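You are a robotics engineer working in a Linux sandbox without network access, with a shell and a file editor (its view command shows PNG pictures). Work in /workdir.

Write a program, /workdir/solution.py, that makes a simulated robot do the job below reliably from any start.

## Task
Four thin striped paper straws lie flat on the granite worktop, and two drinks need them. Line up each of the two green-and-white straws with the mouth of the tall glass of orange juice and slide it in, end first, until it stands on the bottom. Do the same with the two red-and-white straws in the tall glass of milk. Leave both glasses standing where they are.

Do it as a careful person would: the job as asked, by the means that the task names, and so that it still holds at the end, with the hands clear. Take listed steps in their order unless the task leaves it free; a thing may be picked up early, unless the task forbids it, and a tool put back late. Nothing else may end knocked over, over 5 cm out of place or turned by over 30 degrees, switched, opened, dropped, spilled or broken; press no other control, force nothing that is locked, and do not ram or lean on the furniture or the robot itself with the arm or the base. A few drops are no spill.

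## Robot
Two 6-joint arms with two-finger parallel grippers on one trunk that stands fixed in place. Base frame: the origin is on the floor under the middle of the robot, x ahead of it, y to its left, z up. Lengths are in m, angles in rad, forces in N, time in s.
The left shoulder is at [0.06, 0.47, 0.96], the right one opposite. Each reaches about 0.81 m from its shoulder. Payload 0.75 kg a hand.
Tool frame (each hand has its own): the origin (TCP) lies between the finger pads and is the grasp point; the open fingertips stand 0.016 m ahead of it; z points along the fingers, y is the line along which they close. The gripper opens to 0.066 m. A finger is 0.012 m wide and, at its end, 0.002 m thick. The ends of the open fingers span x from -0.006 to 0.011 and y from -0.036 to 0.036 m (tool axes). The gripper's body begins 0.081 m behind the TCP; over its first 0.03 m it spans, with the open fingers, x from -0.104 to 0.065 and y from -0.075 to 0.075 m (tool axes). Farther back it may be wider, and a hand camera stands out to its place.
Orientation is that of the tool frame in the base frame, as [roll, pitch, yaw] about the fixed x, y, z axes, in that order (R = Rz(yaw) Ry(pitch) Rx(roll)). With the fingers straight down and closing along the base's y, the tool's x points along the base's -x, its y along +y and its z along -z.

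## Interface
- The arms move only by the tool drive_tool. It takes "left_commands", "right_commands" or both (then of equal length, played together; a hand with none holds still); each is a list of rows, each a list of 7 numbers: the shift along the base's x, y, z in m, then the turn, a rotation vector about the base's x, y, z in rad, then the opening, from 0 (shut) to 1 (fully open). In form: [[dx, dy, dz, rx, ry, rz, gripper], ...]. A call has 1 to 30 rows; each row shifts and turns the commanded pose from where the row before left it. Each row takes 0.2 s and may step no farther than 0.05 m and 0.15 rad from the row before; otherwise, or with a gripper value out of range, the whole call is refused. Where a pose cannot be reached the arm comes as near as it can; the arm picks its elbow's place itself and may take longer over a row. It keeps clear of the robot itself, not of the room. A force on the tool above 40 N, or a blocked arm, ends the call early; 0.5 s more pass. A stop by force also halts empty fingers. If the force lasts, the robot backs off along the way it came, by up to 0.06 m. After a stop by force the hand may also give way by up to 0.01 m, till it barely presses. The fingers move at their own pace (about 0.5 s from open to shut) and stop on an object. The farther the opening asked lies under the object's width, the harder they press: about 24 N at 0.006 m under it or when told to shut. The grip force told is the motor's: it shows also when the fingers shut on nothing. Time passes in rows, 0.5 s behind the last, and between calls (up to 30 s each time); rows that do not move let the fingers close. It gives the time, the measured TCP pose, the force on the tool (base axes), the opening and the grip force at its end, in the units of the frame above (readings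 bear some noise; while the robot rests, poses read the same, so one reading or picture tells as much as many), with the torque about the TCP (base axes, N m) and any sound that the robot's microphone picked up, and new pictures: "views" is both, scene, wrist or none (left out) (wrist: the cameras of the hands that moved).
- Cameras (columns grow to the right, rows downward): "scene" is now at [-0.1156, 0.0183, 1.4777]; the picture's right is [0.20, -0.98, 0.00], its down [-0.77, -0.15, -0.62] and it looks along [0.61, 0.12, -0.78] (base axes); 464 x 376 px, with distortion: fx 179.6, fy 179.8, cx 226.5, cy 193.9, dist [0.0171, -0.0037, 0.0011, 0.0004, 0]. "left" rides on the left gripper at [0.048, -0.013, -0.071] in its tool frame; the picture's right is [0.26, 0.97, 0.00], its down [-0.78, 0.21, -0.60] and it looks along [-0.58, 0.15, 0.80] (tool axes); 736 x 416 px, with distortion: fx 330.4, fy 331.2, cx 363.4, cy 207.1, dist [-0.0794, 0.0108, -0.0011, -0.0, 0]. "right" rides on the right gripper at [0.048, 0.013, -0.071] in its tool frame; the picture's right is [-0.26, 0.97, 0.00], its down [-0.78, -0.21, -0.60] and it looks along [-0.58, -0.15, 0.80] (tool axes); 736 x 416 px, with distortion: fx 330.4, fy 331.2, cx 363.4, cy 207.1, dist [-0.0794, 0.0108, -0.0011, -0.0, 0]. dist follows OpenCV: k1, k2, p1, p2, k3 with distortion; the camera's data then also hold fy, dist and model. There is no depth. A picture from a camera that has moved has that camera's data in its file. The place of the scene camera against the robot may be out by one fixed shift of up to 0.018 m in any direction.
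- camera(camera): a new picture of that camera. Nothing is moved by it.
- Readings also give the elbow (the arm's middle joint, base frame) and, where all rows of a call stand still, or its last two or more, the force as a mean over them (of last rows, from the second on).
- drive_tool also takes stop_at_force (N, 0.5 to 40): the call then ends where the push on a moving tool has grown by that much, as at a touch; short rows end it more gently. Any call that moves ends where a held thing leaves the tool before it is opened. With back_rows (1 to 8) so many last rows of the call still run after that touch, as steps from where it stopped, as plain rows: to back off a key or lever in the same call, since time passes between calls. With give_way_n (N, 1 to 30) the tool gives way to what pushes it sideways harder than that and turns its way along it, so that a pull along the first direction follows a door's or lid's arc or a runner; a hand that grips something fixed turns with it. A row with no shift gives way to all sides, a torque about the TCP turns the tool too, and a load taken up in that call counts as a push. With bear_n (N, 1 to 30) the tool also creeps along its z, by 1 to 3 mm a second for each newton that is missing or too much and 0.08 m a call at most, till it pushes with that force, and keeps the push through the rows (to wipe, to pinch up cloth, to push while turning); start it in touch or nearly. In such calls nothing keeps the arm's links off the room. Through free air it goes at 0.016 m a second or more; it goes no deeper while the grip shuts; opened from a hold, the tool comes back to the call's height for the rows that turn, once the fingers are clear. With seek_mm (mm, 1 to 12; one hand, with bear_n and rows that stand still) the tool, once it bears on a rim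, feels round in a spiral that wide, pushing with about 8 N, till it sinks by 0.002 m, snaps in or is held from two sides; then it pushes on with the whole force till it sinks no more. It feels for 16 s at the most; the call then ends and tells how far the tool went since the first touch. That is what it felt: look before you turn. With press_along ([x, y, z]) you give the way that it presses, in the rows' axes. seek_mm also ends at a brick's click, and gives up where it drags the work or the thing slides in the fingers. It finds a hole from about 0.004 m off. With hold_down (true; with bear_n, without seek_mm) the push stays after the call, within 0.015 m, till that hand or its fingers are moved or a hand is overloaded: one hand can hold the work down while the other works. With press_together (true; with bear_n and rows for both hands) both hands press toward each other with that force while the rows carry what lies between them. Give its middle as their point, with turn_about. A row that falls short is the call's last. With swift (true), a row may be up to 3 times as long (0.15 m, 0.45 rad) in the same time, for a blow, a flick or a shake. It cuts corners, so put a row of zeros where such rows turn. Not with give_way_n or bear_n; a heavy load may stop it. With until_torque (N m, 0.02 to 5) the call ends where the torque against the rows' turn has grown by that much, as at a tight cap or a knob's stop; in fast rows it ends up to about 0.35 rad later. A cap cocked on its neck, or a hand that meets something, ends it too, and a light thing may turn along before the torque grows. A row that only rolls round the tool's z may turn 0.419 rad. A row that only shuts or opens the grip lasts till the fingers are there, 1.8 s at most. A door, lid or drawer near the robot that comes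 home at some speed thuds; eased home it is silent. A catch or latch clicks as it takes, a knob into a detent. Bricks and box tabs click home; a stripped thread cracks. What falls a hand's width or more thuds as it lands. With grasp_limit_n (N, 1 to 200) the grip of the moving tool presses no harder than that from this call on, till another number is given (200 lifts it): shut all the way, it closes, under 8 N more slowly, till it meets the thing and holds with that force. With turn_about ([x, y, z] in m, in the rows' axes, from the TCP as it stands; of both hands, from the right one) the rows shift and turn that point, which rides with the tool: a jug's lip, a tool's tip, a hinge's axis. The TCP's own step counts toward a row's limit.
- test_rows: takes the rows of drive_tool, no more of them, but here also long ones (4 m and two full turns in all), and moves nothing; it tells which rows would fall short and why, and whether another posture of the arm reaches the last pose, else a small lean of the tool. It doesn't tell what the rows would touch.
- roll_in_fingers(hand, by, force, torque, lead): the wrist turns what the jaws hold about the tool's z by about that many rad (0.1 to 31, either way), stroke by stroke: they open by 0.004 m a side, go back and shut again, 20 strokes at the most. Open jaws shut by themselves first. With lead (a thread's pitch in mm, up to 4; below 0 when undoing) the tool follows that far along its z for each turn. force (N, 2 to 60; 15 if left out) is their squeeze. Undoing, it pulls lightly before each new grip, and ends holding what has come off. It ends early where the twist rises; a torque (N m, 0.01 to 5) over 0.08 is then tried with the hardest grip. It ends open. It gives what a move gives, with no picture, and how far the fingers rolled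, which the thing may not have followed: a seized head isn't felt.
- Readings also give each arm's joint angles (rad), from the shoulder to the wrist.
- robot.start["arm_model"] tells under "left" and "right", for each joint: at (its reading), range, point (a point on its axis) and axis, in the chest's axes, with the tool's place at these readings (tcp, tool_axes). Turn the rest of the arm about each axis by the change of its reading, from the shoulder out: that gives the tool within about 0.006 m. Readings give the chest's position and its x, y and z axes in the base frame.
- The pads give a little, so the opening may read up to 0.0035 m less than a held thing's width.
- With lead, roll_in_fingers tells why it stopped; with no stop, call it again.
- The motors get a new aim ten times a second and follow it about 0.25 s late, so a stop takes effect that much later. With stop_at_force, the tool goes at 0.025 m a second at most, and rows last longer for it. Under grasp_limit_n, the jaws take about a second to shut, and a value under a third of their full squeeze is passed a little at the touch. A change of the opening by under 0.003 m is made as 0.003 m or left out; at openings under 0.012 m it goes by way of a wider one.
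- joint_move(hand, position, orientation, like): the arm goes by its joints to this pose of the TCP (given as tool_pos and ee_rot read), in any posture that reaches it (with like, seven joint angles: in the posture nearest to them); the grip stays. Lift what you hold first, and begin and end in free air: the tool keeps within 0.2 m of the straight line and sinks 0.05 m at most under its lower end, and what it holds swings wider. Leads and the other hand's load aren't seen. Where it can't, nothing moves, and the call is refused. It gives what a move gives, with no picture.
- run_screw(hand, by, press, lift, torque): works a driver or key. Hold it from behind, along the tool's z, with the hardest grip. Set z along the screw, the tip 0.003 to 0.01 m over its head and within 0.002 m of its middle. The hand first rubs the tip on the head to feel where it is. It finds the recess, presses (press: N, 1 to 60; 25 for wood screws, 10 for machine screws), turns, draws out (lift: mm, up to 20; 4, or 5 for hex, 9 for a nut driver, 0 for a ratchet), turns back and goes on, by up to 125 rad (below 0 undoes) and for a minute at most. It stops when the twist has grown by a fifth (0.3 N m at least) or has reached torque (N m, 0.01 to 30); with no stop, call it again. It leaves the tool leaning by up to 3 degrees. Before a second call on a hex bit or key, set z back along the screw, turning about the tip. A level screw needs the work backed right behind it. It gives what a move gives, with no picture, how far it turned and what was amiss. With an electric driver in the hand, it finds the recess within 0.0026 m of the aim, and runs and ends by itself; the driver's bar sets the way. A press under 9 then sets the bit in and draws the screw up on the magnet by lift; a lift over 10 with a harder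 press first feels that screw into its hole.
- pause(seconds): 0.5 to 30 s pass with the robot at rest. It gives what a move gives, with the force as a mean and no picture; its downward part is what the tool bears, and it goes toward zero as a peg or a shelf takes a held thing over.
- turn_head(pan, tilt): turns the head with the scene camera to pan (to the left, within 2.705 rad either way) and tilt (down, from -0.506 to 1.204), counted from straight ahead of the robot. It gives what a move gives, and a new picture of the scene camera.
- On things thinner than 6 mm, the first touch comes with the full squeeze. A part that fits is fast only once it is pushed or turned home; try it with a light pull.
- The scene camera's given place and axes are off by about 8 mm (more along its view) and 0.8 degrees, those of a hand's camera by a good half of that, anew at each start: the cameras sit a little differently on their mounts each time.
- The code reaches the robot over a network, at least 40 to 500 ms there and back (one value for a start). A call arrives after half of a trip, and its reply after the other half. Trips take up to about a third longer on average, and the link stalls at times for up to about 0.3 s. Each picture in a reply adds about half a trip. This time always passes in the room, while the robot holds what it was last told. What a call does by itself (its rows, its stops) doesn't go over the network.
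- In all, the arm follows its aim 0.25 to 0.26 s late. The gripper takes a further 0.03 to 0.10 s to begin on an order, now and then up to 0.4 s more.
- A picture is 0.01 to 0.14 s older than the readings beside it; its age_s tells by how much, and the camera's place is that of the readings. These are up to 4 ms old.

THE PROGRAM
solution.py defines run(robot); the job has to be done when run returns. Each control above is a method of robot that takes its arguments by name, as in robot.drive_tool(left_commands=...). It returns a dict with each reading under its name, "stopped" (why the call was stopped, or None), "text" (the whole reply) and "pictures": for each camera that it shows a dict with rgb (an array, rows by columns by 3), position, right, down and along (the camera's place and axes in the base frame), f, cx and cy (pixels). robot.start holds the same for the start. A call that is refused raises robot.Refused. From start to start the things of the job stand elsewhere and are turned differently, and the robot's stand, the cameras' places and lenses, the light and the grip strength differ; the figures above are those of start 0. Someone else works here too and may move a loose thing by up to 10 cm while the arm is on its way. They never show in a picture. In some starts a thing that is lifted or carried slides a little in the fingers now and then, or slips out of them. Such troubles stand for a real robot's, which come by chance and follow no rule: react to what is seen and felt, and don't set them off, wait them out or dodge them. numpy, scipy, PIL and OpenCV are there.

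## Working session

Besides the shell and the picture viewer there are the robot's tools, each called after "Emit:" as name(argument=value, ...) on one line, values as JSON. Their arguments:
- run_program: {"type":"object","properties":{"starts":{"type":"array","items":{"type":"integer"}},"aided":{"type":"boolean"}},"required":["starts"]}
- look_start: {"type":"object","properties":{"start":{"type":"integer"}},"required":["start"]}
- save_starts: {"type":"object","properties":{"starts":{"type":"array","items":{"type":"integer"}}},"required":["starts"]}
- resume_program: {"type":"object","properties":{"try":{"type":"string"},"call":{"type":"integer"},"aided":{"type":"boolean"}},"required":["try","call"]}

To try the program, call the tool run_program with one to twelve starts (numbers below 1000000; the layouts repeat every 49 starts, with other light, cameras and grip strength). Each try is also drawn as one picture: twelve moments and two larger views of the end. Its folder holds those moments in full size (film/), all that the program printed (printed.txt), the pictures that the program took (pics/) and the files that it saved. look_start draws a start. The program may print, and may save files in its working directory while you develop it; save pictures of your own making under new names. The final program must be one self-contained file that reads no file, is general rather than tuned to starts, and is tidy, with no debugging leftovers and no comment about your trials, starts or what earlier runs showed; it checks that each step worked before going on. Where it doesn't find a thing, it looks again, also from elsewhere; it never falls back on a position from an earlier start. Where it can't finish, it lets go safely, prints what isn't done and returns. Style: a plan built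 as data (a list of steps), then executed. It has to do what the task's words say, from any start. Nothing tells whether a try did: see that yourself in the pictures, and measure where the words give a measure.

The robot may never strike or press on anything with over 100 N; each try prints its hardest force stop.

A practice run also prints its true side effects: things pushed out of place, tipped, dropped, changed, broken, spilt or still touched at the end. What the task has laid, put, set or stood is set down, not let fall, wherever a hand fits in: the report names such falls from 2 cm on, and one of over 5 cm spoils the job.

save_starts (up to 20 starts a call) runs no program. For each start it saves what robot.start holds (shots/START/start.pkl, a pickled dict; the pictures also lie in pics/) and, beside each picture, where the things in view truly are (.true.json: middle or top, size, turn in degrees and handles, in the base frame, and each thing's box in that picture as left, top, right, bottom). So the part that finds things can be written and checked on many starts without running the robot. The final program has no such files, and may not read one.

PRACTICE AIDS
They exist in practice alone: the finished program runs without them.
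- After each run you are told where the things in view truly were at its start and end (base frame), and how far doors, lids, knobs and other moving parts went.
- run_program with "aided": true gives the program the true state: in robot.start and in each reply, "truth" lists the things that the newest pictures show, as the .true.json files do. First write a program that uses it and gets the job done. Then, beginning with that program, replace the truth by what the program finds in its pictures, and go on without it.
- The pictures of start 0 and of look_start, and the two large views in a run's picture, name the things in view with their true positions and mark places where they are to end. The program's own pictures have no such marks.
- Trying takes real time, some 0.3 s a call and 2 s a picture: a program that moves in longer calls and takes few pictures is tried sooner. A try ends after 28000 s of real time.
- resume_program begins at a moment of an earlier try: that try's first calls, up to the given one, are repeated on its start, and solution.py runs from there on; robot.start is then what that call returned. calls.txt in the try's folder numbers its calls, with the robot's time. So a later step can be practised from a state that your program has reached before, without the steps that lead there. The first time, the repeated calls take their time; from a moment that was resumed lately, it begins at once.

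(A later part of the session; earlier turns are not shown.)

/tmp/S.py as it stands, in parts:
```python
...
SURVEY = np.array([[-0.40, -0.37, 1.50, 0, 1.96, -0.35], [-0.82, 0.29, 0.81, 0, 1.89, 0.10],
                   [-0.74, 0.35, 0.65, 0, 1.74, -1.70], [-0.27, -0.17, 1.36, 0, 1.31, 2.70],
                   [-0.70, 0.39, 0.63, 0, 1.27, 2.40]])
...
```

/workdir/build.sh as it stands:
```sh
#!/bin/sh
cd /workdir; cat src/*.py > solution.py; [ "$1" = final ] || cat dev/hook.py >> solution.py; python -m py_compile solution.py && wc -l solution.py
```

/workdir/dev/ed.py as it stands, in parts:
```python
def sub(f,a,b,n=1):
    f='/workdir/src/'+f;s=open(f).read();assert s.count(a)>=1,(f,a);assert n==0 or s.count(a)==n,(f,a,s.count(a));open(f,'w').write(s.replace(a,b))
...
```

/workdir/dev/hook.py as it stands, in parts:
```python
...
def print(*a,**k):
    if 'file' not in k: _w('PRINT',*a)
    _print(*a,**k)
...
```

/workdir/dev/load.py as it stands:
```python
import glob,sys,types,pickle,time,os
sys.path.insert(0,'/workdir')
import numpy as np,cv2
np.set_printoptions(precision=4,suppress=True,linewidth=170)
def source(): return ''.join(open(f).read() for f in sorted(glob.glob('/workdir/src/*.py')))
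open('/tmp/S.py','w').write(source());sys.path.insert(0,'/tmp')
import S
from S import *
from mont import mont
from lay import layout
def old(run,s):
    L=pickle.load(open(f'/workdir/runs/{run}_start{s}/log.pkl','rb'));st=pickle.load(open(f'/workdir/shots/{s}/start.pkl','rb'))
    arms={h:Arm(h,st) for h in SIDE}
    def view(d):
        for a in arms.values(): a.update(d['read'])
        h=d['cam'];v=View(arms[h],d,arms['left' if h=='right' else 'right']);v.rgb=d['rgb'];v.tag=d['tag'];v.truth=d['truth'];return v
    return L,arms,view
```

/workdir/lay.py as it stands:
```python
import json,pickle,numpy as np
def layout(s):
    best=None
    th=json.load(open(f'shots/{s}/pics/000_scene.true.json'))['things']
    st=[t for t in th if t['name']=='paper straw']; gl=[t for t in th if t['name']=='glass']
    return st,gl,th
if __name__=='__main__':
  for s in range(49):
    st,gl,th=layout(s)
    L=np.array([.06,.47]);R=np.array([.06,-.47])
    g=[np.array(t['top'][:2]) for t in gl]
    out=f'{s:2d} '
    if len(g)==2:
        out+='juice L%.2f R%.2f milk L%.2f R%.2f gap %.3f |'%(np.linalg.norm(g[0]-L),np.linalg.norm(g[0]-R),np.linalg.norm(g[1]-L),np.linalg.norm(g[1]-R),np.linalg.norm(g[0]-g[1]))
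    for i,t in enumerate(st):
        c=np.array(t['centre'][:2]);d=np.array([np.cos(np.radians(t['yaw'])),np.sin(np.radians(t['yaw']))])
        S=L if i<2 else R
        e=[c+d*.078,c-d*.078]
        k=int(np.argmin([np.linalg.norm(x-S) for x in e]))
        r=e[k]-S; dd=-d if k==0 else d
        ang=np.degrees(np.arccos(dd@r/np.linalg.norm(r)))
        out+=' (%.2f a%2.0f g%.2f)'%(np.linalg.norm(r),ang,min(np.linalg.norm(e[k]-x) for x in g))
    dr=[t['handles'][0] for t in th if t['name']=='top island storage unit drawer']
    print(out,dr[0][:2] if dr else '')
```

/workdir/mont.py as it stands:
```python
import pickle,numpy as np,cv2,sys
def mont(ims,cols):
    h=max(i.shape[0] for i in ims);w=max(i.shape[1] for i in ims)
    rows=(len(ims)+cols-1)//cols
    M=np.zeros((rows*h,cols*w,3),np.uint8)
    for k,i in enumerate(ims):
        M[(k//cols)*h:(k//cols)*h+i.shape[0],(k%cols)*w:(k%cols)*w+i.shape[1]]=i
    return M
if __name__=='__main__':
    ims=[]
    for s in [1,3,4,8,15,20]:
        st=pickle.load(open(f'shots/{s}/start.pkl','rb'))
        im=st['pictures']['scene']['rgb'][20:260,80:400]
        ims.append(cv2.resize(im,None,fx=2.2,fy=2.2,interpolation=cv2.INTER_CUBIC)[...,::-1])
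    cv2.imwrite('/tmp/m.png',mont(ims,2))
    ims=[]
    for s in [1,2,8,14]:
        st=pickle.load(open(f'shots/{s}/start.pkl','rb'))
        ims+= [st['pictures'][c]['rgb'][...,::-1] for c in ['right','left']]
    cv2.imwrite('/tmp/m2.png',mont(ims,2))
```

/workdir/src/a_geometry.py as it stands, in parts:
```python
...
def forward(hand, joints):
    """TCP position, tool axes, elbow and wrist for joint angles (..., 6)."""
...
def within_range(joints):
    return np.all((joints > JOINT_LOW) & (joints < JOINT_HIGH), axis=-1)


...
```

```bash
cd /workdir; cat src/c_views.py src/d_find.py
```

```text
# ---------------------------------------------------------------- pictures and the map

MAP_CORNER, MAP_SIZE, CELL = np.array([0.15, -0.66]), (520, 900), 0.0015


def camera_pose(picture):
    axes = np.array([picture["right"], picture["down"], picture["along"]], float).T
    return np.array(picture["position"], float), Rotation.from_matrix(axes).as_matrix()


def map_points(cells, height=TOP):
    """Points of the base frame for map cells (row, column)."""
    flat = MAP_CORNER + CELL * np.asarray(cells, float)
    return np.concatenate([flat, np.full(flat.shape[:-1] + (1,), height)], -1)


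def map_lookup(layer, points):
    cells = np.round((points[..., :2] - MAP_CORNER) / CELL).astype(int)
    return layer[np.clip(cells[..., 0], 0, MAP_SIZE[0] - 1), np.clip(cells[..., 1], 0, MAP_SIZE[1] - 1)]


MAP_CELLS = np.moveaxis(np.indices(MAP_SIZE), 0, -1)


def blur(image, sigma):
    return cv2.GaussianBlur(image, (0, 0), sigma)


def disc(radius):
    return cv2.getStructuringElement(cv2.MORPH_ELLIPSE, (2 * int(radius) + 1,) * 2)


def sample(image, pixels):
    """Values of a picture at pixel positions (..., 2); zero outside it."""
    flat = np.ascontiguousarray(pixels, np.float32).reshape(-1, pixels.shape[-2], 2)
    values = [cv2.remap(image, flat[i:i + 30000], None, cv2.INTER_LINEAR)
              for i in range(0, len(flat), 30000)]
    return np.concatenate(values).reshape(pixels.shape[:-1])


def roughness(shade, fine, coarse, window):
    """Local median of the detail between two scales, in thousandths."""
    detail = np.abs(blur(shade, fine) - blur(shade, coarse))
    return cv2.medianBlur(np.uint8(np.minimum(detail * 1000, 255)), window)


def peak_offset(grid, i, j):
    """Where between the cells the peak at (i, j) lies."""
    if not (0 < i < grid.shape[0] - 1 and 0 < j < grid.shape[1] - 1):
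        return np.zeros(2)
    return np.array([0.5 * (a - c) / (a - 2 * b + c - 1e-9)
                     for a, b, c in (grid[i - 1:i + 2, j], grid[i, j - 1:j + 2])])


class Lens:
    def __init__(self, picture):
        self.focal = np.array([picture["f"], picture.get("fy", picture["f"])])
        self.centre = np.array([picture["cx"], picture["cy"]])
        self.distortion = np.array(picture.get("dist", np.zeros(5)), float)
        self.size = picture["rgb"].shape[1::-1]
        # A coarse grid of unit rays, one for each square of 4 x 4 pixels.
        pixels = np.stack(np.meshgrid(*(np.arange(1.5, size, 4) for size in self.size)), -1)
        flat = cv2.undistortPoints(((pixels - self.centre) / self.focal).reshape(-1, 1, 2),
                                   np.eye(3), self.distortion).reshape(pixels.shape)
        self.rays = unit(np.concatenate([flat, np.ones_like(flat[..., :1])], -1))

    def pixels(self, points):
        """Pixel positions of points in the camera's frame."""
        depth = np.maximum(points[..., 2], 1e-4)
        x, y = points[..., 0] / depth, points[..., 1] / depth
        k1, k2, p1, p2 = self.distortion[:4]
        square = np.minimum(x * x + y * y, 4)
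        scale = 1 + square * (k1 + k2 * square)
        bent = np.stack([x * scale + 2 * p1 * x * y + p2 * (square + 2 * x * x),
                         y * scale + 2 * p2 * x * y + p1 * (square + 2 * y * y)], -1)
        return np.clip(bent * self.focal + self.centre, -1e4, 1e4)


class View:
    """A picture of a hand's camera, with its pose and what each pixel looks like."""

    def __init__(self, arm, picture, other_arm):
        self.arm, self.lens = arm, arm.lens
        eye, eye_axes = camera_pose(picture)
        tool_axes = eye_axes @ arm.mount[1].T
        self.read_joints = inverse(arm.hand, eye - tool_axes @ arm.mount[0], tool_axes)
        self.eye, self.axes = arm.camera(self.read_joints)

        centres, radii = other_arm.balls(other_arm.joints, other_arm.opening)
        towards = (centres - self.eye) @ self.axes
        tangent = np.sqrt(np.maximum((towards ** 2).sum(1) - radii ** 2, 0))
        hidden = arm.finger_mask(arm.opening) | (self.lens.rays @ towards.T > tangent).any(-1)
        self.clear = cv2.resize(np.float32(~hidden), self.lens.size, interpolation=cv2.INTER_LINEAR)

        colour = picture["rgb"].astype(np.float32) + 8
        self.shade = np.log(colour.mean(2))
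        grain, speckle = (roughness(self.shade, *scale) for scale in ((1.0, 4.0, 15), (0.8, 1.6, 7)))
        light = cv2.medianBlur(picture["rgb"].max(2), 11)
        grainy = (grain > 14) & (light > 0.4 * np.percentile(light, 90)) & (self.clear > 0.5)
        grey = np.median(colour[grainy] if grainy.sum() > 500 else colour.reshape(-1, 3), axis=0)
        red, green, blue = np.moveaxis(colour / grey, -1, 0)
        tint = blur(np.abs(np.log(red / blue)), 3.0)
        self.granite = cv2.erode(np.float32(grainy & (tint < 0.16)), disc(3))
        self.looks = {
            "green": green - np.maximum(red, blue),
            "red": red - green - 2 * np.maximum(green - blue, 0),
            "juice": np.float32((green > 1.35 * blue) & (red > 1.05 * green) & (red > 0.6)),
            "milk": np.float32((speckle < 8) & (green > 0.7) & (tint < 0.3)),
            "rim": np.clip(cv2.morphologyEx(self.shade, cv2.MORPH_BLACKHAT, disc(4)), 0, 0.9)}

    def pixels(self, points):
        return self.lens.pixels((points - self.eye) @ self.axes)

    def sees(self, points):
        return sample(self.clear, self.pixels(points))

    def without(self, straw):
        """This view with a known straw blanked out."""
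        view, points = copy.copy(self), along(straw, 100)
        view.clear = self.clear.copy()
        radii = 1.5 + self.lens.focal[0] * STRAW_RADIUS / np.linalg.norm(points - self.eye, axis=1)
        for pixel, radius in zip(self.pixels(points), radii):
            cv2.circle(view.clear, np.round(pixel).astype(int).tolist(), round(radius), 0.0, -1)
        return view

    def flatten(self):
        """Lay the granite's grain out on the map, as this view's pose has it."""
        points = map_points(MAP_CELLS)
        pixels = self.pixels(points)
        footprint = ((points - self.eye) ** 2).sum(-1) / (self.eye[2] - TOP) / self.lens.focal[0]
        self.covered = np.float32((sample(self.granite, pixels) > 0.5) & (footprint < 0.004))
        shade = sample(blur(self.shade, 0.7), pixels) * self.covered
        fine, coarse = (blur(shade, s) / (blur(self.covered, s) + 1e-6) for s in (0.8, 5.0))
        self.grain = (fine - coarse) * self.covered

    def rays_to(self, cells):
        return unit((map_points(cells) - self.eye) @ self.axes)

    def hits(self, rays):
        """Where rays meet the worktop, and how that moves with the camera's pose."""
        rays = rays @ self.axes.T
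        spans = rays * ((TOP - self.eye[2]) / rays[:, 2:])
        by_shift = np.eye(3)[:2] - (rays[:, :2] / rays[:, 2:])[:, :, None] * UP
        by_turn = np.cross(spans[:, None, :], by_shift)
        return (self.eye + spans)[:, :2], np.concatenate([by_shift, by_turn], -1)


def match_grain(first, second, reach, half=11):
    """Rays of two views to the same patches of granite, searched within `reach` cells."""
    whole = cv2.erode(first.covered, np.ones((2 * half - 3,) * 2)) * second.covered
    edge = half + reach
    cells = np.argwhere(whole[edge:-edge:12, edge:-edge:12]) * 12 + edge
    found = []
    for i, j in cells[::len(cells) // 80 + 1]:
        fit = cv2.matchTemplate(second.grain[i - edge:i + edge + 1, j - edge:j + edge + 1],
                                first.grain[i - half:i + half + 1, j - half:j + half + 1],
                                cv2.TM_CCOEFF_NORMED)
        u, v = np.unravel_index(fit.argmax(), fit.shape)
        if fit[u, v] > 0.55 and min(u, v) > 0 and max(u, v) < 2 * reach:
            du, dv = peak_offset(fit, u, v)
            found.append((i, j, i + u + du - reach, j + v + dv - reach))
    if len(found) < 8:
        return None
    found = np.array(found)
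    warp, agree = cv2.findHomography(found[:, :2], found[:, 2:], cv2.RANSAC, 1.3)
    if warp is None or agree.sum() < 8:
        return None
    found = found[agree.ravel() > 0]
    return first.rays_to(found[:, :2]), second.rays_to(found[:, 2:])


class Worktop:
    """Ties the views together by the granite, which also calibrates the arms."""

    POSE_SPREAD = np.array([0.0012] * 3 + [0.004] * 3)

    def __init__(self, arms, views):
        self.arms, self.survey, self.views = list(arms), list(views), list(views)
        for reach in (40, 8, 3):
            for view in views:
                view.flatten()
            self.ties = self.tie(itertools.combinations(views, 2), reach)
            self.adjust()
        if len({view for tie in self.ties for view in tie[:2]}) < 0.7 * len(views):
            raise Trouble("the pictures of the worktop do not fit together")
        for view in views:
            view.flatten()
        total = sum(view.grain for view in views)
        bare = np.zeros(MAP_SIZE, np.uint8)
        for view in views:
            rest = total - view.grain
            energy = blur(view.grain ** 2, 3.0) * blur(rest ** 2, 3.0)
            bare |= blur(view.grain * rest, 3.0) > 0.7 * np.sqrt(energy + 1e-6)
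        bare = cv2.morphologyEx(bare, cv2.MORPH_OPEN, disc(0.006 / CELL))
        bare = cv2.morphologyEx(bare, cv2.MORPH_CLOSE, disc(0.012 / CELL))
        # Distance from each cell to what is not bare granite, and to what of that is behind the edge.
        self.room = cv2.distanceTransform(bare, cv2.DIST_L2, 5) * CELL
        before_edge = 1 - np.maximum.accumulate(bare, axis=0)
        self.to_clutter = cv2.distanceTransform(bare | before_edge, cv2.DIST_L2, 5) * CELL

    @staticmethod
    def tie(pairs, reach):
        matches = [(first, second, match_grain(first, second, reach)) for first, second in pairs]
        return [(first, second, *rays) for first, second, rays in matches if rays]

    def add(self, view):
        self.views.append(view)
        view.flatten()
        self.ties += self.tie([(view, known) for known in self.survey], 8)
        self.adjust()
        view.covered = view.grain = None

    def adjust(self):
        """Least squares for all camera poses and both arms' errors."""
        poses = 6 * len(self.views)
        slot = {view: np.arange(6 * i, 6 * i + 6) for i, view in enumerate(self.views)}
        slot.update({arm: poses + np.arange(15 * i, 15 * i + 15) for i, arm in enumerate(self.arms)})
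        for _ in range(4):
            normal, gradient = np.zeros((poses + 30,) * 2), np.zeros(poses + 30)

            def include(owners, slope, miss):
                index = np.concatenate([slot[owner] for owner in owners])
                normal[np.ix_(index, index)] += slope.T @ slope
                gradient[index] += slope.T @ miss

            for arm in self.arms:
                include([arm], np.diag(1 / arm.ERROR_SPREAD), arm.errors / arm.ERROR_SPREAD)
                own = [view for view in self.views if view.arm is arm]
                misses = np.array([self.pose_misses(arm, own, arm.errors + step)
                                   for step in np.vstack([np.zeros(15), 1e-5 * np.eye(15)])])
                for i, view in enumerate(own):
                    slope = np.c_[np.eye(6), (misses[1:, i] - misses[0, i]).T / 1e-5]
                    include([view, arm], slope / self.POSE_SPREAD[:, None],
                            misses[0, i] / self.POSE_SPREAD)
            for first, second, rays, other_rays in self.ties:
                (spots, slope), (others, other_slope) = first.hits(rays), second.hits(other_rays)
                miss = spots - others
                weight = 1 / (0.001 * (1 + (miss ** 2).sum(1, keepdims=True) / 0.001 ** 2) ** 0.25)
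                slope = np.concatenate([slope, -other_slope], -1) * weight[:, :, None]
                include([first, second], slope.reshape(-1, 12), (miss * weight).ravel())

            step = -np.linalg.solve(normal, gradient)
            for arm in self.arms:
                arm.errors = arm.errors + step[slot[arm]]
            for view in self.views:
                view.eye = view.eye + step[slot[view][:3]]
                view.axes = turn(step[slot[view][3:]]) @ view.axes

    @staticmethod
    def pose_misses(arm, views, errors):
        eyes, axes = arm.camera(np.array([view.read_joints for view in views]), errors)
        return np.c_[np.array([view.eye for view in views]) - eyes,
                     turn_between(axes, np.array([view.axes for view in views]))]


# ---------------------------------------------------------------- finding things

def find_glass(views, drink, near=None):
    """Middle of the mouth of the glass with this drink, or None.  The rim shows as a dark ring."""
    off_rim = np.hypot(*(np.indices((57, 57)) - 28)) * CELL - RIM_RADIUS
    ring, flanks = np.exp(-(off_rim / 0.0015) ** 2), np.exp(-((abs(off_rim) - 0.005) / 0.002) ** 2)
    ring, flanks = ring / ring.sum(), flanks / flanks.sum()
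    dark, seen = 0, 0
    for view in views:
        pixels = view.pixels(map_points(MAP_CELLS, RIM))
        clear = sample(view.clear, pixels)
        dark, seen = dark + sample(view.looks["rim"], pixels) * clear, seen + clear
    score = cv2.filter2D(dark, -1, ring - flanks) / np.sqrt(cv2.filter2D(seen, -1, ring) + 0.5)
    if near is not None:
        score[np.linalg.norm(map_points(MAP_CELLS, RIM) - near, axis=-1) > 0.13] = 0
    peaks = np.argwhere((score == cv2.dilate(score, disc(8))) & (score > 0.11))
    body = np.concatenate([0.017 * heading(np.arange(8) * np.pi / 4) + UP * height
                           for height in np.linspace(BOTTOM + 0.01, LEVEL - 0.005, 3)])
    for i, j in sorted(peaks, key=lambda cell: -score[tuple(cell)])[:12]:
        points = map_points((i, j), 0.0) + body
        clear = np.array([view.sees(points) for view in views])
        filled = np.array([sample(view.looks[drink], view.pixels(points)) for view in views])
        if clear.sum() > 8 and (filled * clear).sum() > 0.35 * clear.sum():
            return map_points(np.array([i, j]) + peak_offset(score, i, j), RIM)
    return None


def straw_evidence(view, colour, ends, above=0.0):
    """How straws with these ends (..., 2, 3) fit a view.

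    Gives, for each stripe's length of them, whether it is in sight and whether it stands out
    in this colour, and for each straw how well the stripes keep their known pitch.
    """
    axis = unit(ends[..., 1:, :] - ends[..., :1, :])
    lengths = (np.arange(88) + 0.5) * STRAW_LENGTH / 88
    points = ends[..., :1, :] + lengths[:, None] * axis
    across = STRAW_RADIUS * unit(np.cross(axis, view.eye - ends[..., :1, :]))
    face = view.pixels(points + np.cross(across, axis))
    edge = view.pixels(points + np.cross(across, axis) + across) - face

    def per_stripe(values):
        return values.reshape(values.shape[:-1] + (22, 4)).mean(-1)

    inner, other_inner, outer, other_outer = (
        per_stripe(sample(view.looks[colour], face + k * edge)) for k in (0.5, -0.5, 2.0, -2.0))
    contrast = (inner + other_inner) / 2 - np.maximum(outer, other_outer)
    clear = sample(view.clear, face) * (points[..., 2] > above)
    shade = sample(view.shade, face)
    ripple = (shade - np.repeat(per_stripe(shade), 4, -1)) * clear
    ripple /= np.repeat(np.sqrt(per_stripe(ripple ** 2) + 0.05 ** 2), 4, -1)
    stripes = np.abs((ripple * np.exp(2j * np.pi * lengths / STRIPE_PITCH)).mean(-1)) * np.sqrt(2)
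    return per_stripe(clear), contrast / (np.abs(contrast) + 0.05), stripes


def straw_score(views, colour, ends, above=0.0, doubt=0.15):
    total = 0
    for view in views:
        clear, coloured, stripes = straw_evidence(view, colour, ends, above)
        total = total + (clear * (coloured - doubt)).mean(-1) + 0.5 * stripes
    return total


def straw_shown(views, colour, ends, above=0.0):
    """The share of this straw that the views bear out, and the share that they deny."""
    clear, coloured, _ = (np.array(part) for part in
                          zip(*(straw_evidence(view, colour, ends, above) for view in views)))
    shown = ((clear > 0.7) & (coloured > 0.35)).any(0)
    return shown.mean(), ((clear > 0.7).any(0) & ~shown).mean()


def best_fit(score, guesses, rounds=14):
    """Improve on the best of the guesses by mixing them (differential evolution)."""
    random = np.random.default_rng(1)
    scores = np.concatenate([score(guesses[i:i + 500]) for i in range(0, len(guesses), 500)])
    for _ in range(rounds):
        best = np.argsort(-scores)[:24]
        guesses, scores = guesses[best], scores[best]
        base, first, second = guesses[random.integers(0, [[8], [24], [24]], (3, 120))]
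        mixed = base + random.uniform(0.1, 1.0, (120, 1)) * (first - second)
        mixed += 0.15 * guesses.std(0) * random.standard_normal(mixed.shape)
        guesses, scores = np.vstack([guesses, mixed]), np.r_[scores, score(mixed)]
    return guesses[scores.argmax()]


def scatter(middle, spread, count):
    return middle + spread * np.random.default_rng(0).standard_normal((count, len(middle)))


def lying_ends(x, y, yaw, height=TOP + STRAW_RADIUS):
    middle = np.stack([x, y, height + 0 * x], -1)[..., None, :]
    return middle + np.array([[-0.5], [0.5]]) * STRAW_LENGTH * heading(yaw)[..., None, :]


def refine_lying(views, colour, ends):
    """The straw on the worktop that fits the views best near these ends, or None."""
    views = [view for view in views if view.sees(along(ends, 10)).mean() > 0.15]
    if not views:
        return None
    middle, axis = ends.mean(0), unit(ends[1] - ends[0])
    yaw = np.arctan2(axis[1], axis[0])

    def place(fit):
        shift, aside, swing = np.moveaxis(fit, -1, 0)
        return lying_ends(middle[0] + shift * axis[0] - aside * axis[1],
                          middle[1] + shift * axis[1] + aside * axis[0], yaw + swing)

    fit = best_fit(lambda fit: straw_score(views, colour, place(fit)) - 0.3 * np.abs(fit[:, 0]),
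                   scatter(np.zeros(3), [0.015, 0.002, 0.02], 300), rounds=7)
    shown, denied = straw_shown(views, colour, place(fit))
    striped = max(straw_evidence(view, colour, place(fit))[2] for view in views)
    return place(fit) if shown > 0.3 and denied < 0.45 * shown and striped > 0.35 * shown else None


def find_lying(views, colour):
    """Ends of all straws of this colour that lie on the worktop in these views."""
    points = map_points(MAP_CELLS, TOP + STRAW_RADIUS)
    ridge, seen = 0, 0
    for view in views:
        pixels = view.pixels(points)
        clear = sample(view.clear, pixels)
        coloured = blur(sample(view.looks[colour], pixels) * clear, 1.5)
        thin = cv2.morphologyEx(np.maximum(coloured, 0), cv2.MORPH_TOPHAT, disc(6))
        ridge, seen = ridge + np.minimum(thin, 0.12), seen + clear
    ridge = ridge / (seen + 0.2)
    spots, weights = points[ridge > 0.03], ridge[ridge > 0.03]
    straws = []
    for _ in range(5):
        if len(spots) < 60:
            break
        ends = strongest_bar(spots, weights)
        straw = refine_lying(views, colour, ends)
        if straw is not None and not any(same_straw(straw, known) for known in straws):
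            straws.append(straw)
        rest = distance_to_segment(spots, ends if straw is None else straw) > 0.008
        spots, weights = spots[rest], weights[rest]
    return straws


def strongest_bar(spots, weights):
    """Ends of the straw-sized bar that covers most of the weighted spots."""
    best, step = (0, None), np.array([STRAW_LENGTH / 33, 0.002])
    for yaw in np.radians(np.arange(180)):
        axes = about(2, yaw)[:2, :2]
        flat = spots[:, :2] @ axes
        low = flat.min(0) - 17 * step
        cells = ((flat - low) / step).astype(int)
        grid = np.zeros(cells.max(0) + 18, np.float32)
        np.add.at(grid, tuple(cells.T), weights)
        grid = cv2.boxFilter(grid, -1, (3, 33), normalize=False, borderType=cv2.BORDER_CONSTANT)
        if grid.max() > best[0]:
            cell = np.array(np.unravel_index(grid.argmax(), grid.shape))
            best = grid.max(), lying_ends(*(axes @ (low + (cell + 0.5) * step)), yaw)
    return best[1]


def same_straw(ends, other):
    return distance_to_segment(along(ends, 9), other)[2:-2].max() < 0.008


def find_held(views, colour, pose, expected, above=0.0):
    """Ends (tool frame; the gripped end first) of the straw in the fingers, or None."""
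    axis = unit(expected[1] - expected[0])
    pitch = np.arctan2(axis[2], -axis[0])
    stub = (GRIP - expected[0]) @ axis

    def place(fit):
        stub, pitch, depth, aside, skew = np.moveaxis(fit, -1, 0)
        axis = unit(np.stack([-np.cos(pitch), skew, np.sin(pitch)], -1))
        middle = GRIP + np.stack([depth * np.sin(pitch), aside, depth * np.cos(pitch)], -1)
        lengths = np.stack([-stub, STRAW_LENGTH - stub], -1)[..., None]
        return middle[..., None, :] + lengths * axis[..., None, :]

    middle = np.array([stub, pitch, 0, 0, 0])

    def score(fit):
        prior = (((fit - middle) / [0.03, 0.5, 0.006, 0.004, 0.05]) ** 2).sum(1)
        return straw_score(views, colour, pose[0] + place(fit) @ pose[1].T, above, 0.3) - 0.02 * prior

    fit = best_fit(score, np.vstack([scatter(middle, [0.005, 0.05, 0.003, 0.0015, 0.012], 1500),
                                     scatter(middle, [0.02, 0.4, 0.004, 0.0015, 0.012], 3500)]), 20)
    shown, denied = straw_shown(views, colour, pose[0] + place(fit) @ pose[1].T, above)
    return place(fit) if shown > 0.35 and denied < 0.5 * shown else None


def find_standing(views, colour, mouth, most):
    """Ends (the foot first) of up to `most` straws of this colour that stand in the glass."""
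    def place(fit):
        foot = mouth + np.concatenate([fit[..., :2], BOTTOM - RIM + fit[..., 4:]], -1)
        crossing = mouth + np.concatenate([fit[..., 2:4], 0 * fit[..., 4:]], -1)
        return np.stack([foot, foot + STRAW_LENGTH * unit(crossing - foot)], -2)

    def score(fit):
        radii = np.stack([np.hypot(fit[:, 0], fit[:, 1]), np.hypot(fit[:, 2], fit[:, 3])])
        amiss = np.maximum(radii - BORE_RADIUS, 0).sum(0) + np.maximum(-0.005 - fit[:, 4], 0)
        return straw_score(views, colour, place(fit), OVER_DRINK, 0.3) - 40 * amiss - np.abs(fit[:, 4])

    random = np.random.default_rng(2)
    feet = BORE_RADIUS * np.sqrt(random.uniform(size=(5000, 1))) * heading(random.uniform(0, 7, 5000))
    leans = random.uniform(0.022, BORE_RADIUS, (5000, 1)) * heading(random.uniform(0, 7, 5000))
    guesses = np.c_[feet[:, :2], leans[:, :2], random.exponential(0.005, 5000)]
    straws = []
    for _ in range(most):
        ends = place(best_fit(score, guesses, 20))
        shown, denied = straw_shown(views, colour, ends, OVER_DRINK)
        if shown < 0.3 or denied > 0.4 * shown or ends[0, 2] > BOTTOM + 0.02:
            break
        straws.append(ends)
        views = [view.without(ends) for view in views]
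    return straws
```

```bash
cd /workdir; cat src/e_plan.py; cat dev/ed.py dev/rp.py
```

```text
# ---------------------------------------------------------------- choosing the moves

LOOK_OPENING, PINCH_OPENING, RELEASE_OPENING = 0.036, 0.026, 0.018
HOVER, ENTRY_HEIGHT = 0.06, 0.03


def shortfall(value, wanted):
    """Cost that is zero from `wanted` upward and one at zero."""
    return (np.maximum(wanted - value, 0) / wanted) ** 2


def frame(first, second):
    """Axes whose first is `first` and whose second is as near to `second` as can be."""
    third = unit(np.cross(first, second))
    return np.stack(np.broadcast_arrays(first, np.cross(third, first), third), -1)


def holding_pose(load, far_end, axis, pointing):
    """Tool pose that puts the held straw's free end at `far_end`, its gripped end toward `axis`."""
    axes = frame(axis, pointing) @ frame(unit(load[0] - load[1]), UP).T
    return far_end - axes @ load[1], axes


def approach(axes):
    """The direction nearest to straight up along which a straw stays midway between the fingers."""
    return unit(UP - axes[..., 2:, 1] * axes[..., 1])


@dataclass
class Grasp:
    arm: Arm
    straw: np.ndarray
    pose: tuple
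    load: np.ndarray
    cost: float


@dataclass
class Insertion:
    """The way of the straw's foot from over the mouth to the bottom, and how it leans."""
    feet: np.ndarray
    leans: np.ndarray
    pointing: np.ndarray
    cost: float = 0.0

    def pose(self, load, share):
        foot, lean = (ends[0] + share * (ends[1] - ends[0]) for ends in (self.feet, self.leans))
        return holding_pose(load, foot, unit(lean), self.pointing)

    @property
    def withdrawal(self):
        return 0.06 * UP - 0.04 * self.pointing

    def retreat(self, load):
        position, axes = self.pose(load, 1.0)
        return position + self.withdrawal, axes


class Scene:
    """Where the things are, and which moves fit between them."""

    def __init__(self, arms):
        self.arms = arms
        self.worktop = None
        self.glasses = {}
        self.lying = {colour: [] for colour in DRINKS}
        self.standing = {drink: [] for drink in DRINKS.values()}
        self.failed_pinches = []

    def other(self, arm):
        return next(other for other in self.arms if other is not arm)

    def gaps(self, arm, joints, opening, load=None, other_poses=()):
        """Clearance of the arm from known things, from the other arm, from clutter and from the top."""
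        centres, radii = arm.balls(joints, opening)
        hand = len(hand_balls(opening))
        if load is not None:
            position, axes = arm.pose(joints)
            straw = position[..., None, :] + along(load, 9) @ np.swapaxes(axes, -1, -2)
            centres, radii = np.concatenate([straw, centres], -2), np.r_[[0.005] * 9, radii]
            hand += 9
        height = centres[..., 2]
        things = np.ones(height.shape) if self.glasses else height - RIM
        for mouth in self.glasses.values():
            aside = np.linalg.norm(centres[..., :2] - mouth[:2], axis=-1) - GLASS_RADIUS
            things = np.minimum(things, np.hypot(np.maximum(aside, 0), np.maximum(height - RIM, 0)))
        for straw in itertools.chain(*self.standing.values()):
            things = np.minimum(things, distance_to_segment(centres, straw) - STRAW_RADIUS)

        robot = np.ones(height.shape)
        robot[..., :hand] = np.hypot(np.maximum(centres[..., :hand, 0] - 0.13, 0),
                                     np.maximum(height[..., :hand] - 1.05, 0))
        other = self.other(arm)
        for other_joints in [other.joints, *other_poses]:
            tip, axes, elbow, wrist = forward(other.hand, other_joints)
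            body = tip - 0.1 * axes[:, 2]
            for ends, radius in (((elbow, wrist), 0.05), ((wrist, tip), 0.05),
                                 ((body - 0.05 * axes[:, 0], body + 0.001 * axes[:, 0]), 0.085)):
                robot = np.minimum(robot, distance_to_segment(centres, ends) - radius)

        room = map_lookup(self.worktop.to_clutter, centres) if self.worktop else 0
        clutter = np.hypot(room, np.maximum(height - TOP - CLUTTER_HEIGHT, 0))
        return [(gap - radii).min(-1) for gap in (things, robot, clutter, height - TOP)]

    @staticmethod
    def strain(arm, joints):
        """Cost of joints near their limits; prohibitive beyond them."""
        read = joints - arm.errors[:6]
        margin = np.minimum(read - JOINT_LOW, JOINT_HIGH - read)
        near = shortfall(margin, np.array([0.2, 0.05, 0.3, 0.2, 0.15, 0.15])).sum(-1)
        return np.minimum(near, 20) + 100 * (margin.min(-1) < 0)

    def route(self, arm, goal):
        """Joint angles to pass on the way to the goal, ending with it."""
        start, opening = arm.joints, max(arm.opening, arm.asked_opening)
        shares = np.linspace(0, 1, 37)
        blend = np.maximum(1 - np.abs(3 * shares[:, None] - np.arange(4)), 0)
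        straight = along([start, goal], 4)

        def nodes(detour):
            return straight + np.pad(detour.reshape(-1, 2, 6), ((0, 0), (1, 1), (0, 0)))

        def clearance(joints):
            things, robot, clutter, top = self.gaps(arm, joints, opening, arm.load)
            return np.minimum(np.minimum(things, robot - 0.01), top), clutter

        def score(detour):
            joints = blend @ nodes(detour)
            firm, clutter = clearance(joints)
            steps = np.linalg.norm(np.diff(joints, axis=1) * [1, 1, 0.7, 0.3, 0.4, 0.2], axis=-1)
            risk = 30 * shortfall(firm, 0.05) + 6 * shortfall(clutter, 0.03)
            off_range = ~arm.reaches(nodes(detour)[:, 1:3]).all(-1)
            return -((steps * (1 + risk[:, 1:] + risk[:, :-1])).sum(-1) + 100 * off_range)

        detour = np.zeros(12)
        ends = clearance(np.array([start, goal]))[0]
        firm, clutter = clearance(blend @ straight)
        if firm.min() < min(0.05, ends.min() - 0.001) or clutter.min() < min(0.02, *clutter[[0, -1]]):
            spread = np.tile([0.2, 0.25, 0.2, 0.3, 0.3, 0.5], 2)
            detour = best_fit(score, np.vstack([detour, scatter(detour, spread, 200),
                                                scatter(detour, spread / 3, 100)]), 8)
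        if clearance(blend @ nodes(detour)[0])[0].min() < min(0.012, ends.min() - 0.004):
            raise Trouble("there is no free way for the %s arm" % arm.hand)
        return nodes(detour)[0, 1:]

    def pinch_cost(self, arm, position, axes, straw):
        """Cost of lowering the open fingers to these poses and of raising them again."""
        back = HOVER * approach(axes)
        joints = arm.solve(position + np.array([0 * back, back / 2, back, 0 * back + HOVER * UP]), axes)
        things, robot, clutter, _ = self.gaps(arm, joints, PINCH_OPENING)
        cost = self.strain(arm, joints) + 8 * shortfall(things, 0.035) + 2 * shortfall(clutter, 0.02)
        cost = (cost + 100 * ((things < 0.008) | (robot < 0.01))).max(0)
        for failed in self.failed_pinches:
            cost = cost + 3 * (np.linalg.norm(position - failed, axis=-1) < 0.02)
        for other in itertools.chain(*self.lying.values()):
            if other is not straw:
                for aside in (-0.5, 0, 0.5):
                    finger = position + axes @ (GRIP + [0, aside * PINCH_OPENING, 0])
                    cost = cost + 10 * shortfall(distance_to_segment(finger, other), 0.018)
        return cost

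    def grasps(self, arm, straw, stubs=(0.02, 0.027)):
        """The ways to pinch a lying straw, `stubs` from an end, the cheapest first."""
        end, stub, pitch, roll = (grid.ravel() for grid in np.meshgrid(
            [0, 1], stubs, np.radians([0, -10, 10, -20, 20, -30, 30]),
            np.radians([0, -8, 8, -15, 15, -22, 22])))
        axis = unit(straw[1 - end] - straw[end])
        axes = frame(-axis, -UP) @ about(0, roll - np.pi / 2) @ about(1, -pitch)
        position = straw[end] + stub[:, None] * axis - axes @ GRIP
        cost = (self.pinch_cost(arm, position, axes, straw) + (pitch / 0.35) ** 2 + (roll / 0.2) ** 2
                + 0.5 * (stub != stubs[0]))
        return [Grasp(arm, straw, (position[i], axes[i]),
                      (straw[[end[i], 1 - end[i]]] - position[i]) @ axes[i], cost[i])
                for i in np.argsort(cost) if cost[i] < 100]

    def insertion(self, arm, load, drink):
        """The cheapest way to slide the held straw into the glass, or None."""
        mouth, others = self.glasses[drink], self.standing[drink]
        outward = np.arctan2(*(mouth - SHOULDER[arm.hand])[1::-1])
        shares = np.array([0, 0.18, 0.4, 0.6, 0.8, 1.0])[:, None, None]

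        def build(choice):
            pointing = heading(outward + choice[..., 0])
            entry, crossing, seat = (choice[..., i:i + 1] * pointing
                                     + choice[..., i + 1:i + 2] * np.cross(UP, pointing)
                                     for i in (2, 4, 6))
            first, last = UP - choice[..., 1:2] * pointing, UP + (crossing - seat) / (RIM - BOTTOM)
            feet = np.array([mouth + entry + ENTRY_HEIGHT * first, mouth + seat + (BOTTOM - RIM) * UP])
            return Insertion(feet, np.array([first, last]), pointing)

        def cost(choice):
            way = build(choice)
            position, axes = way.pose(load, shares)
            joints = arm.solve(np.concatenate([position, [way.retreat(load)[0]]]), axes[[*range(6), 5]])
            things, robot, clutter, _ = self.gaps(arm, joints, RELEASE_OPENING)
            total = (self.strain(arm, joints) + 8 * shortfall(things, 0.022) + shortfall(clutter, 0.02)
                     + 100 * ((things < 0.003) | (robot < 0.01))).max(0)
            total += 100 * (np.abs(np.diff(joints, axis=0)).max((0, 2)) > 0.8)
            foot, top = (position + axes @ end for end in load[::-1])
            to_rim = np.clip((RIM - foot[..., 2:]) / (top - foot)[..., 2:], 0, 1)
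            for point, weight in ((foot, 4), (foot + to_rim * (top - foot), 6)):
                wall = BORE_RADIUS - STRAW_RADIUS - np.linalg.norm((point - mouth)[1:, :, :2], axis=-1)
                total += (weight * shortfall(wall, 0.022) + 100 * (wall < 0.004)).max(0)
            for other in others:
                apart = distance_to_segment(along([foot, top], 25), other).min((0, 1)) - 2 * STRAW_RADIUS
                total += 8 * shortfall(apart, 0.014)
            # The first straw is to tip away from the hand, which leaves room for the second.
            away = choice[:, 4] - choice[:, 6]
            total += (0.3 if others else 1.5) * np.minimum(shortfall(away, 0.012), 2)
            change = np.linalg.norm(way.leans[1] - way.leans[0], axis=-1)
            return total + 0.2 * choice[:, 0] ** 2 + 2 * choice[:, 1] ** 2 + 3 * change ** 2

        choice = best_fit(lambda choice: -cost(choice),
                          scatter(np.r_[0, 0.1, np.zeros(6)], [0.8, 0.15] + [0.007] * 6, 700), 12)
        way = build(choice)
        way.cost = cost(choice[None])[0]
        return way if way.cost < 100 else None

    def best_grasp(self, straws, drink, arms):
        """The grasp of one of these straws from which it goes best into the glass, or None."""
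        best, lowest, known = None, 40.0, {}
        options = [grasp for arm in arms for straw in straws for grasp in self.grasps(arm, straw)
                   if np.linalg.norm(self.glasses[drink] - SHOULDER[arm.hand]) < 0.85]
        for grasp in sorted(options, key=lambda grasp: grasp.cost):
            if grasp.cost + 1 > lowest:
                break
            key = (grasp.arm, *np.round(grasp.load[1] / 0.004))
            if key not in known:
                way = self.insertion(grasp.arm, grasp.load, drink)
                known[key] = way.cost if way else np.inf
            if grasp.cost + known[key] < lowest:
                best, lowest = grasp, grasp.cost + known[key]
        return best

    def resting_place(self, arm, load, drink):
        """Tool pose that lays the held straw on bare granite, where it can be taken for the glass."""
        x, y, yaw = (grid.ravel() for grid in np.meshgrid(
            np.arange(0.33, 0.6, 0.035), np.arange(-0.35, 0.36, 0.035), np.arange(16) * np.pi / 8))
        ends = lying_ends(x, y, yaw)
        points = along(np.swapaxes(ends, 0, 1), 9)
        room = map_lookup(self.worktop.room, points).min(0)
        for other in itertools.chain(*self.lying.values()):
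            room = np.minimum(room, distance_to_segment(points, other).min(0))
        for mouth in self.glasses.values():
            room = np.minimum(room, np.linalg.norm((points - mouth)[..., :2], axis=-1).min(0) - 0.05)
        position, axes = holding_pose(load, ends[:, 1], -heading(yaw), -UP)
        cost = self.pinch_cost(arm, position, axes, None) + 20 * shortfall(room, 0.06) + 100 * (room < 0.01)
        taker = min(self.arms, key=lambda one: np.linalg.norm(self.glasses[drink] - SHOULDER[one.hand]))
        reach = np.linalg.norm((ends - SHOULDER[taker.hand])[..., :2], axis=-1).min(1)
        best = np.argmin(cost + 60 * np.maximum(np.abs(reach - 0.42) - 0.08, 0))
        if cost[best] >= 100:
            raise Trouble("there is no place to lay the straw down")
        return position[best], axes[best]

    def viewpoint(self, arm, points, other_poses=(), avoid=()):
        """Joint angles from which the arm's camera sees these points well, away from `avoid`."""
        middle, (eye, eye_axes) = points.mean(0), arm.true_mount()
        free = np.float32(~arm.finger_mask(FULL_OPENING))
        free = cv2.erode(free, disc(3), borderValue=0)
        other = self.other(arm)
        blockers, sizes = (np.concatenate(part) for part in zip(
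            *(other.balls(joints, other.opening) for joints in [other.joints, *other_poses[:1]])))
        inward = np.arctan2(*(middle - SHOULDER[arm.hand])[1::-1])

        def build(choice):
            bearing, dip, distance, roll, tip = np.moveaxis(choice, -1, 0)
            sight = np.cos(dip)[..., None] * heading(inward + bearing) - np.sin(dip)[..., None] * UP
            camera = frame(sight, -UP)[..., [2, 1, 0]] * [-1, 1, 1] @ about(2, roll) @ about(0, tip)
            axes, place = camera @ eye_axes.T, middle - distance[..., None] * sight
            return arm.solve(place - axes @ eye, axes), place, camera

        def cost(choice):
            joints, place, camera = build(choice)
            sights = points - place[:, None]
            seen = sample(free, (arm.lens.pixels(sights @ camera) - 1.5) / 4)
            towards = blockers - place[:, None]
            ahead = np.clip(towards @ np.swapaxes(unit(sights), 1, 2), 0,
                            np.linalg.norm(sights, axis=-1)[:, None])
            seen *= ((towards ** 2).sum(-1)[..., None] - ahead ** 2 > sizes[:, None] ** 2).all(1)
            things, robot, clutter, top = self.gaps(arm, joints, FULL_OPENING, None, other_poses)
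            total = 12 * (1 - seen.mean(-1)) + self.strain(arm, joints)
            for gap in (things, robot, clutter, top):
                total += 8 * shortfall(gap, 0.07) + 100 * (gap < 0.03)
            for old in avoid:
                total += 6 * shortfall(np.linalg.norm(place - old, axis=-1), 0.2)
            total += 3 * shortfall(place[:, 2] - RIM, 0.2) + 0.05 * np.abs(joints - arm.joints).sum(-1)
            return total + ((choice[:, 2] - 0.32) / 0.12) ** 2 + ((choice[:, 1] - 0.7) / 0.6) ** 2

        guesses = scatter(np.array([0, 0.7, 0.36, 0, 0]), [0.7, 0.25, 0.07, 2.0, 0.2], 1000)
        choice = best_fit(lambda choice: -cost(choice), guesses, 10)
        if cost(choice[None])[0] >= 100:
            raise Trouble("the %s camera finds no place to look from" % arm.hand)
        return build(choice)[0]
def sub(f,a,b,n=1):
    f='/workdir/src/'+f;s=open(f).read();assert s.count(a)>=1,(f,a);assert n==0 or s.count(a)==n,(f,a,s.count(a));open(f,'w').write(s.replace(a,b))
def between(f,a,b,new):
    f='/workdir/src/'+f;s=open(f).read();i=s.index(a);j=s.index(b,i+1) if b else len(s);open(f,'w').write(s[:i]+new+s[j:])
"""replay helper: views of a run by dev call number"""
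from load import *
import json
from PIL import Image
class Run:
    def __init__(s,name):
        s.d='/workdir/runs/'+name;s.EV,s.CALLS=pickle.load(open(s.d+'/log.pkl','rb'))
        files=[f for f in sorted(glob.glob(s.d+'/pics/*.png'),key=lambda f:int(os.path.basename(f).split('_')[0])) if not os.path.basename(f).startswith('000')]
        cams=[i for i,e in enumerate(s.EV) if i and e[2].get('pictures')]
        s.file=dict(zip(cams,files))
        st=dict(s.EV[0][2]);st['pictures']={c:dict(p,rgb=np.array(Image.open(s.d+'/pics/000_%s.png'%c).convert('RGB'))) for c,p in st['pictures'].items()}
        s.start=st;s.arms={h:Arm(h,st) for h in SIDE}
        s.poses={}
        for c in s.CALLS:
            for n,h,e,A,err in c[1]: s.poses.setdefault(n,(h,e,A,err))
    def rgb(s,n): return np.array(Image.open(s.file[n]).convert('RGB'))
    def reading(s,n):
        return next(s.EV[i][2] for i in range(n,-1,-1) if 'left_tool_pos' in s.EV[i][2])
    def view(s,n,pose=None):
        h=list(s.EV[n][2]['pictures'])[0];p=dict(s.EV[n][2]['pictures'][h],rgb=s.rgb(n))
        for a in s.arms.values():
            a.update(s.reading(n))
            near=[k for k in s.poses if s.poses[k][0]==a.hand]
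            if near: a.errors=s.poses[min(near,key=lambda k:abs(k-n))][3]
        s.arms[h].load=np.zeros((2,3)) if s.arms[h].opening<.007 else None
        v=View(s.arms[h],p,s.arms['left' if h=='right' else 'right']);v.rgb=p['rgb'];v.n=n
        if pose is None and n in s.poses: pose=s.poses[n]
        if pose is not None: v.eye,v.axes=pose[1:3]
        return v
    def call(s,name,n):
        c=next(c for c in s.CALLS if c[0]==name and c[1][-1][0]==n)
        return [s.view(x[0],x[1:]) for x in c[1]],c[2],c[3],c[4]
def draw(v,things,scale=1):
    im=cv2.resize(v.rgb,None,fx=scale,fy=scale,interpolation=cv2.INTER_CUBIC)
    for pts,col in things:
        for p in v.pixels(np.asarray(pts)): cv2.circle(im,tuple(np.int32((p+.5)*scale)),2,col,-1)
    return im
def save(ims,name='/tmp/o.png',cols=2):
    ims=list(ims)
    while len(ims)%cols and len(ims)>1: ims.append(ims[0]*0)
    Image.fromarray(np.vstack([np.hstack(ims[i:i+cols]) for i in range(0,len(ims),cols)])).save(name)
```

```bash
cd /workdir/dev; cat load.py; python -c "
from load import *
for sw in (0,0.1,0.2,0.3,0.35):
    J=SURVEY+sw*np.array([1,-0.3,0,0,0,-1]);p=forward('left',J)[0];print(sw,p.round(2).tolist(),within_range(J))
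"
```

```text
import glob,sys,types,pickle,time,os
sys.path.insert(0,'/workdir')
import numpy as np,cv2
np.set_printoptions(precision=4,suppress=True,linewidth=170)
def source(): return ''.join(open(f).read() for f in sorted(glob.glob('/workdir/src/*.py')))
open('/tmp/S.py','w').write(source());sys.path.insert(0,'/tmp')
import S
from S import *
from mont import mont
from lay import layout
def old(run,s):
    L=pickle.load(open(f'/workdir/runs/{run}_start{s}/log.pkl','rb'));st=pickle.load(open(f'/workdir/shots/{s}/start.pkl','rb'))
    arms={h:Arm(h,st) for h in SIDE}
    def view(d):
        for a in arms.values(): a.update(d['read'])
        h=d['cam'];v=View(arms[h],d,arms['left' if h=='right' else 'right']);v.rgb=d['rgb'];v.tag=d['tag'];v.truth=d['truth'];return v
    return L,arms,view
0 [[0.27, 0.38, 1.19], [0.36, 0.15, 1.17], [0.42, 0.14, 1.2], [0.45, 0.36, 1.22], [0.5, 0.1, 1.24]] [ True  True  True  True  True]
0.1 [[0.27, 0.4, 1.2], [0.39, 0.18, 1.18], [0.45, 0.18, 1.21], [0.45, 0.4, 1.23], [0.53, 0.15, 1.26]] [ True  True  True  True  True]
0.2 [[0.27, 0.43, 1.2], [0.41, 0.22, 1.19], [0.47, 0.23, 1.23], [0.45, 0.44, 1.24], [0.55, 0.2, 1.27]] [ True  True  True  True  True]
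0.3 [[0.27, 0.45, 1.21], [0.42, 0.26, 1.21], [0.48, 0.27, 1.24], [0.44, 0.48, 1.25], [0.56, 0.26, 1.29]] [ True  True  True  True  True]
0.35 [[0.26, 0.46, 1.21], [0.43, 0.28, 1.21], [0.49, 0.29, 1.25], [0.44, 0.5, 1.26], [0.57, 0.28, 1.3]] [ True  True  True  True  True]
```

```bash
cd /workdir/dev; python -c "
from ed import *
sub('f_job.py','itertools.cycle([0.0, 0.2, -0.2])','itertools.cycle([0.0, 0.2, 0.1])')
"; cd ..; ./build.sh
```

```text
1500 solution.py
```

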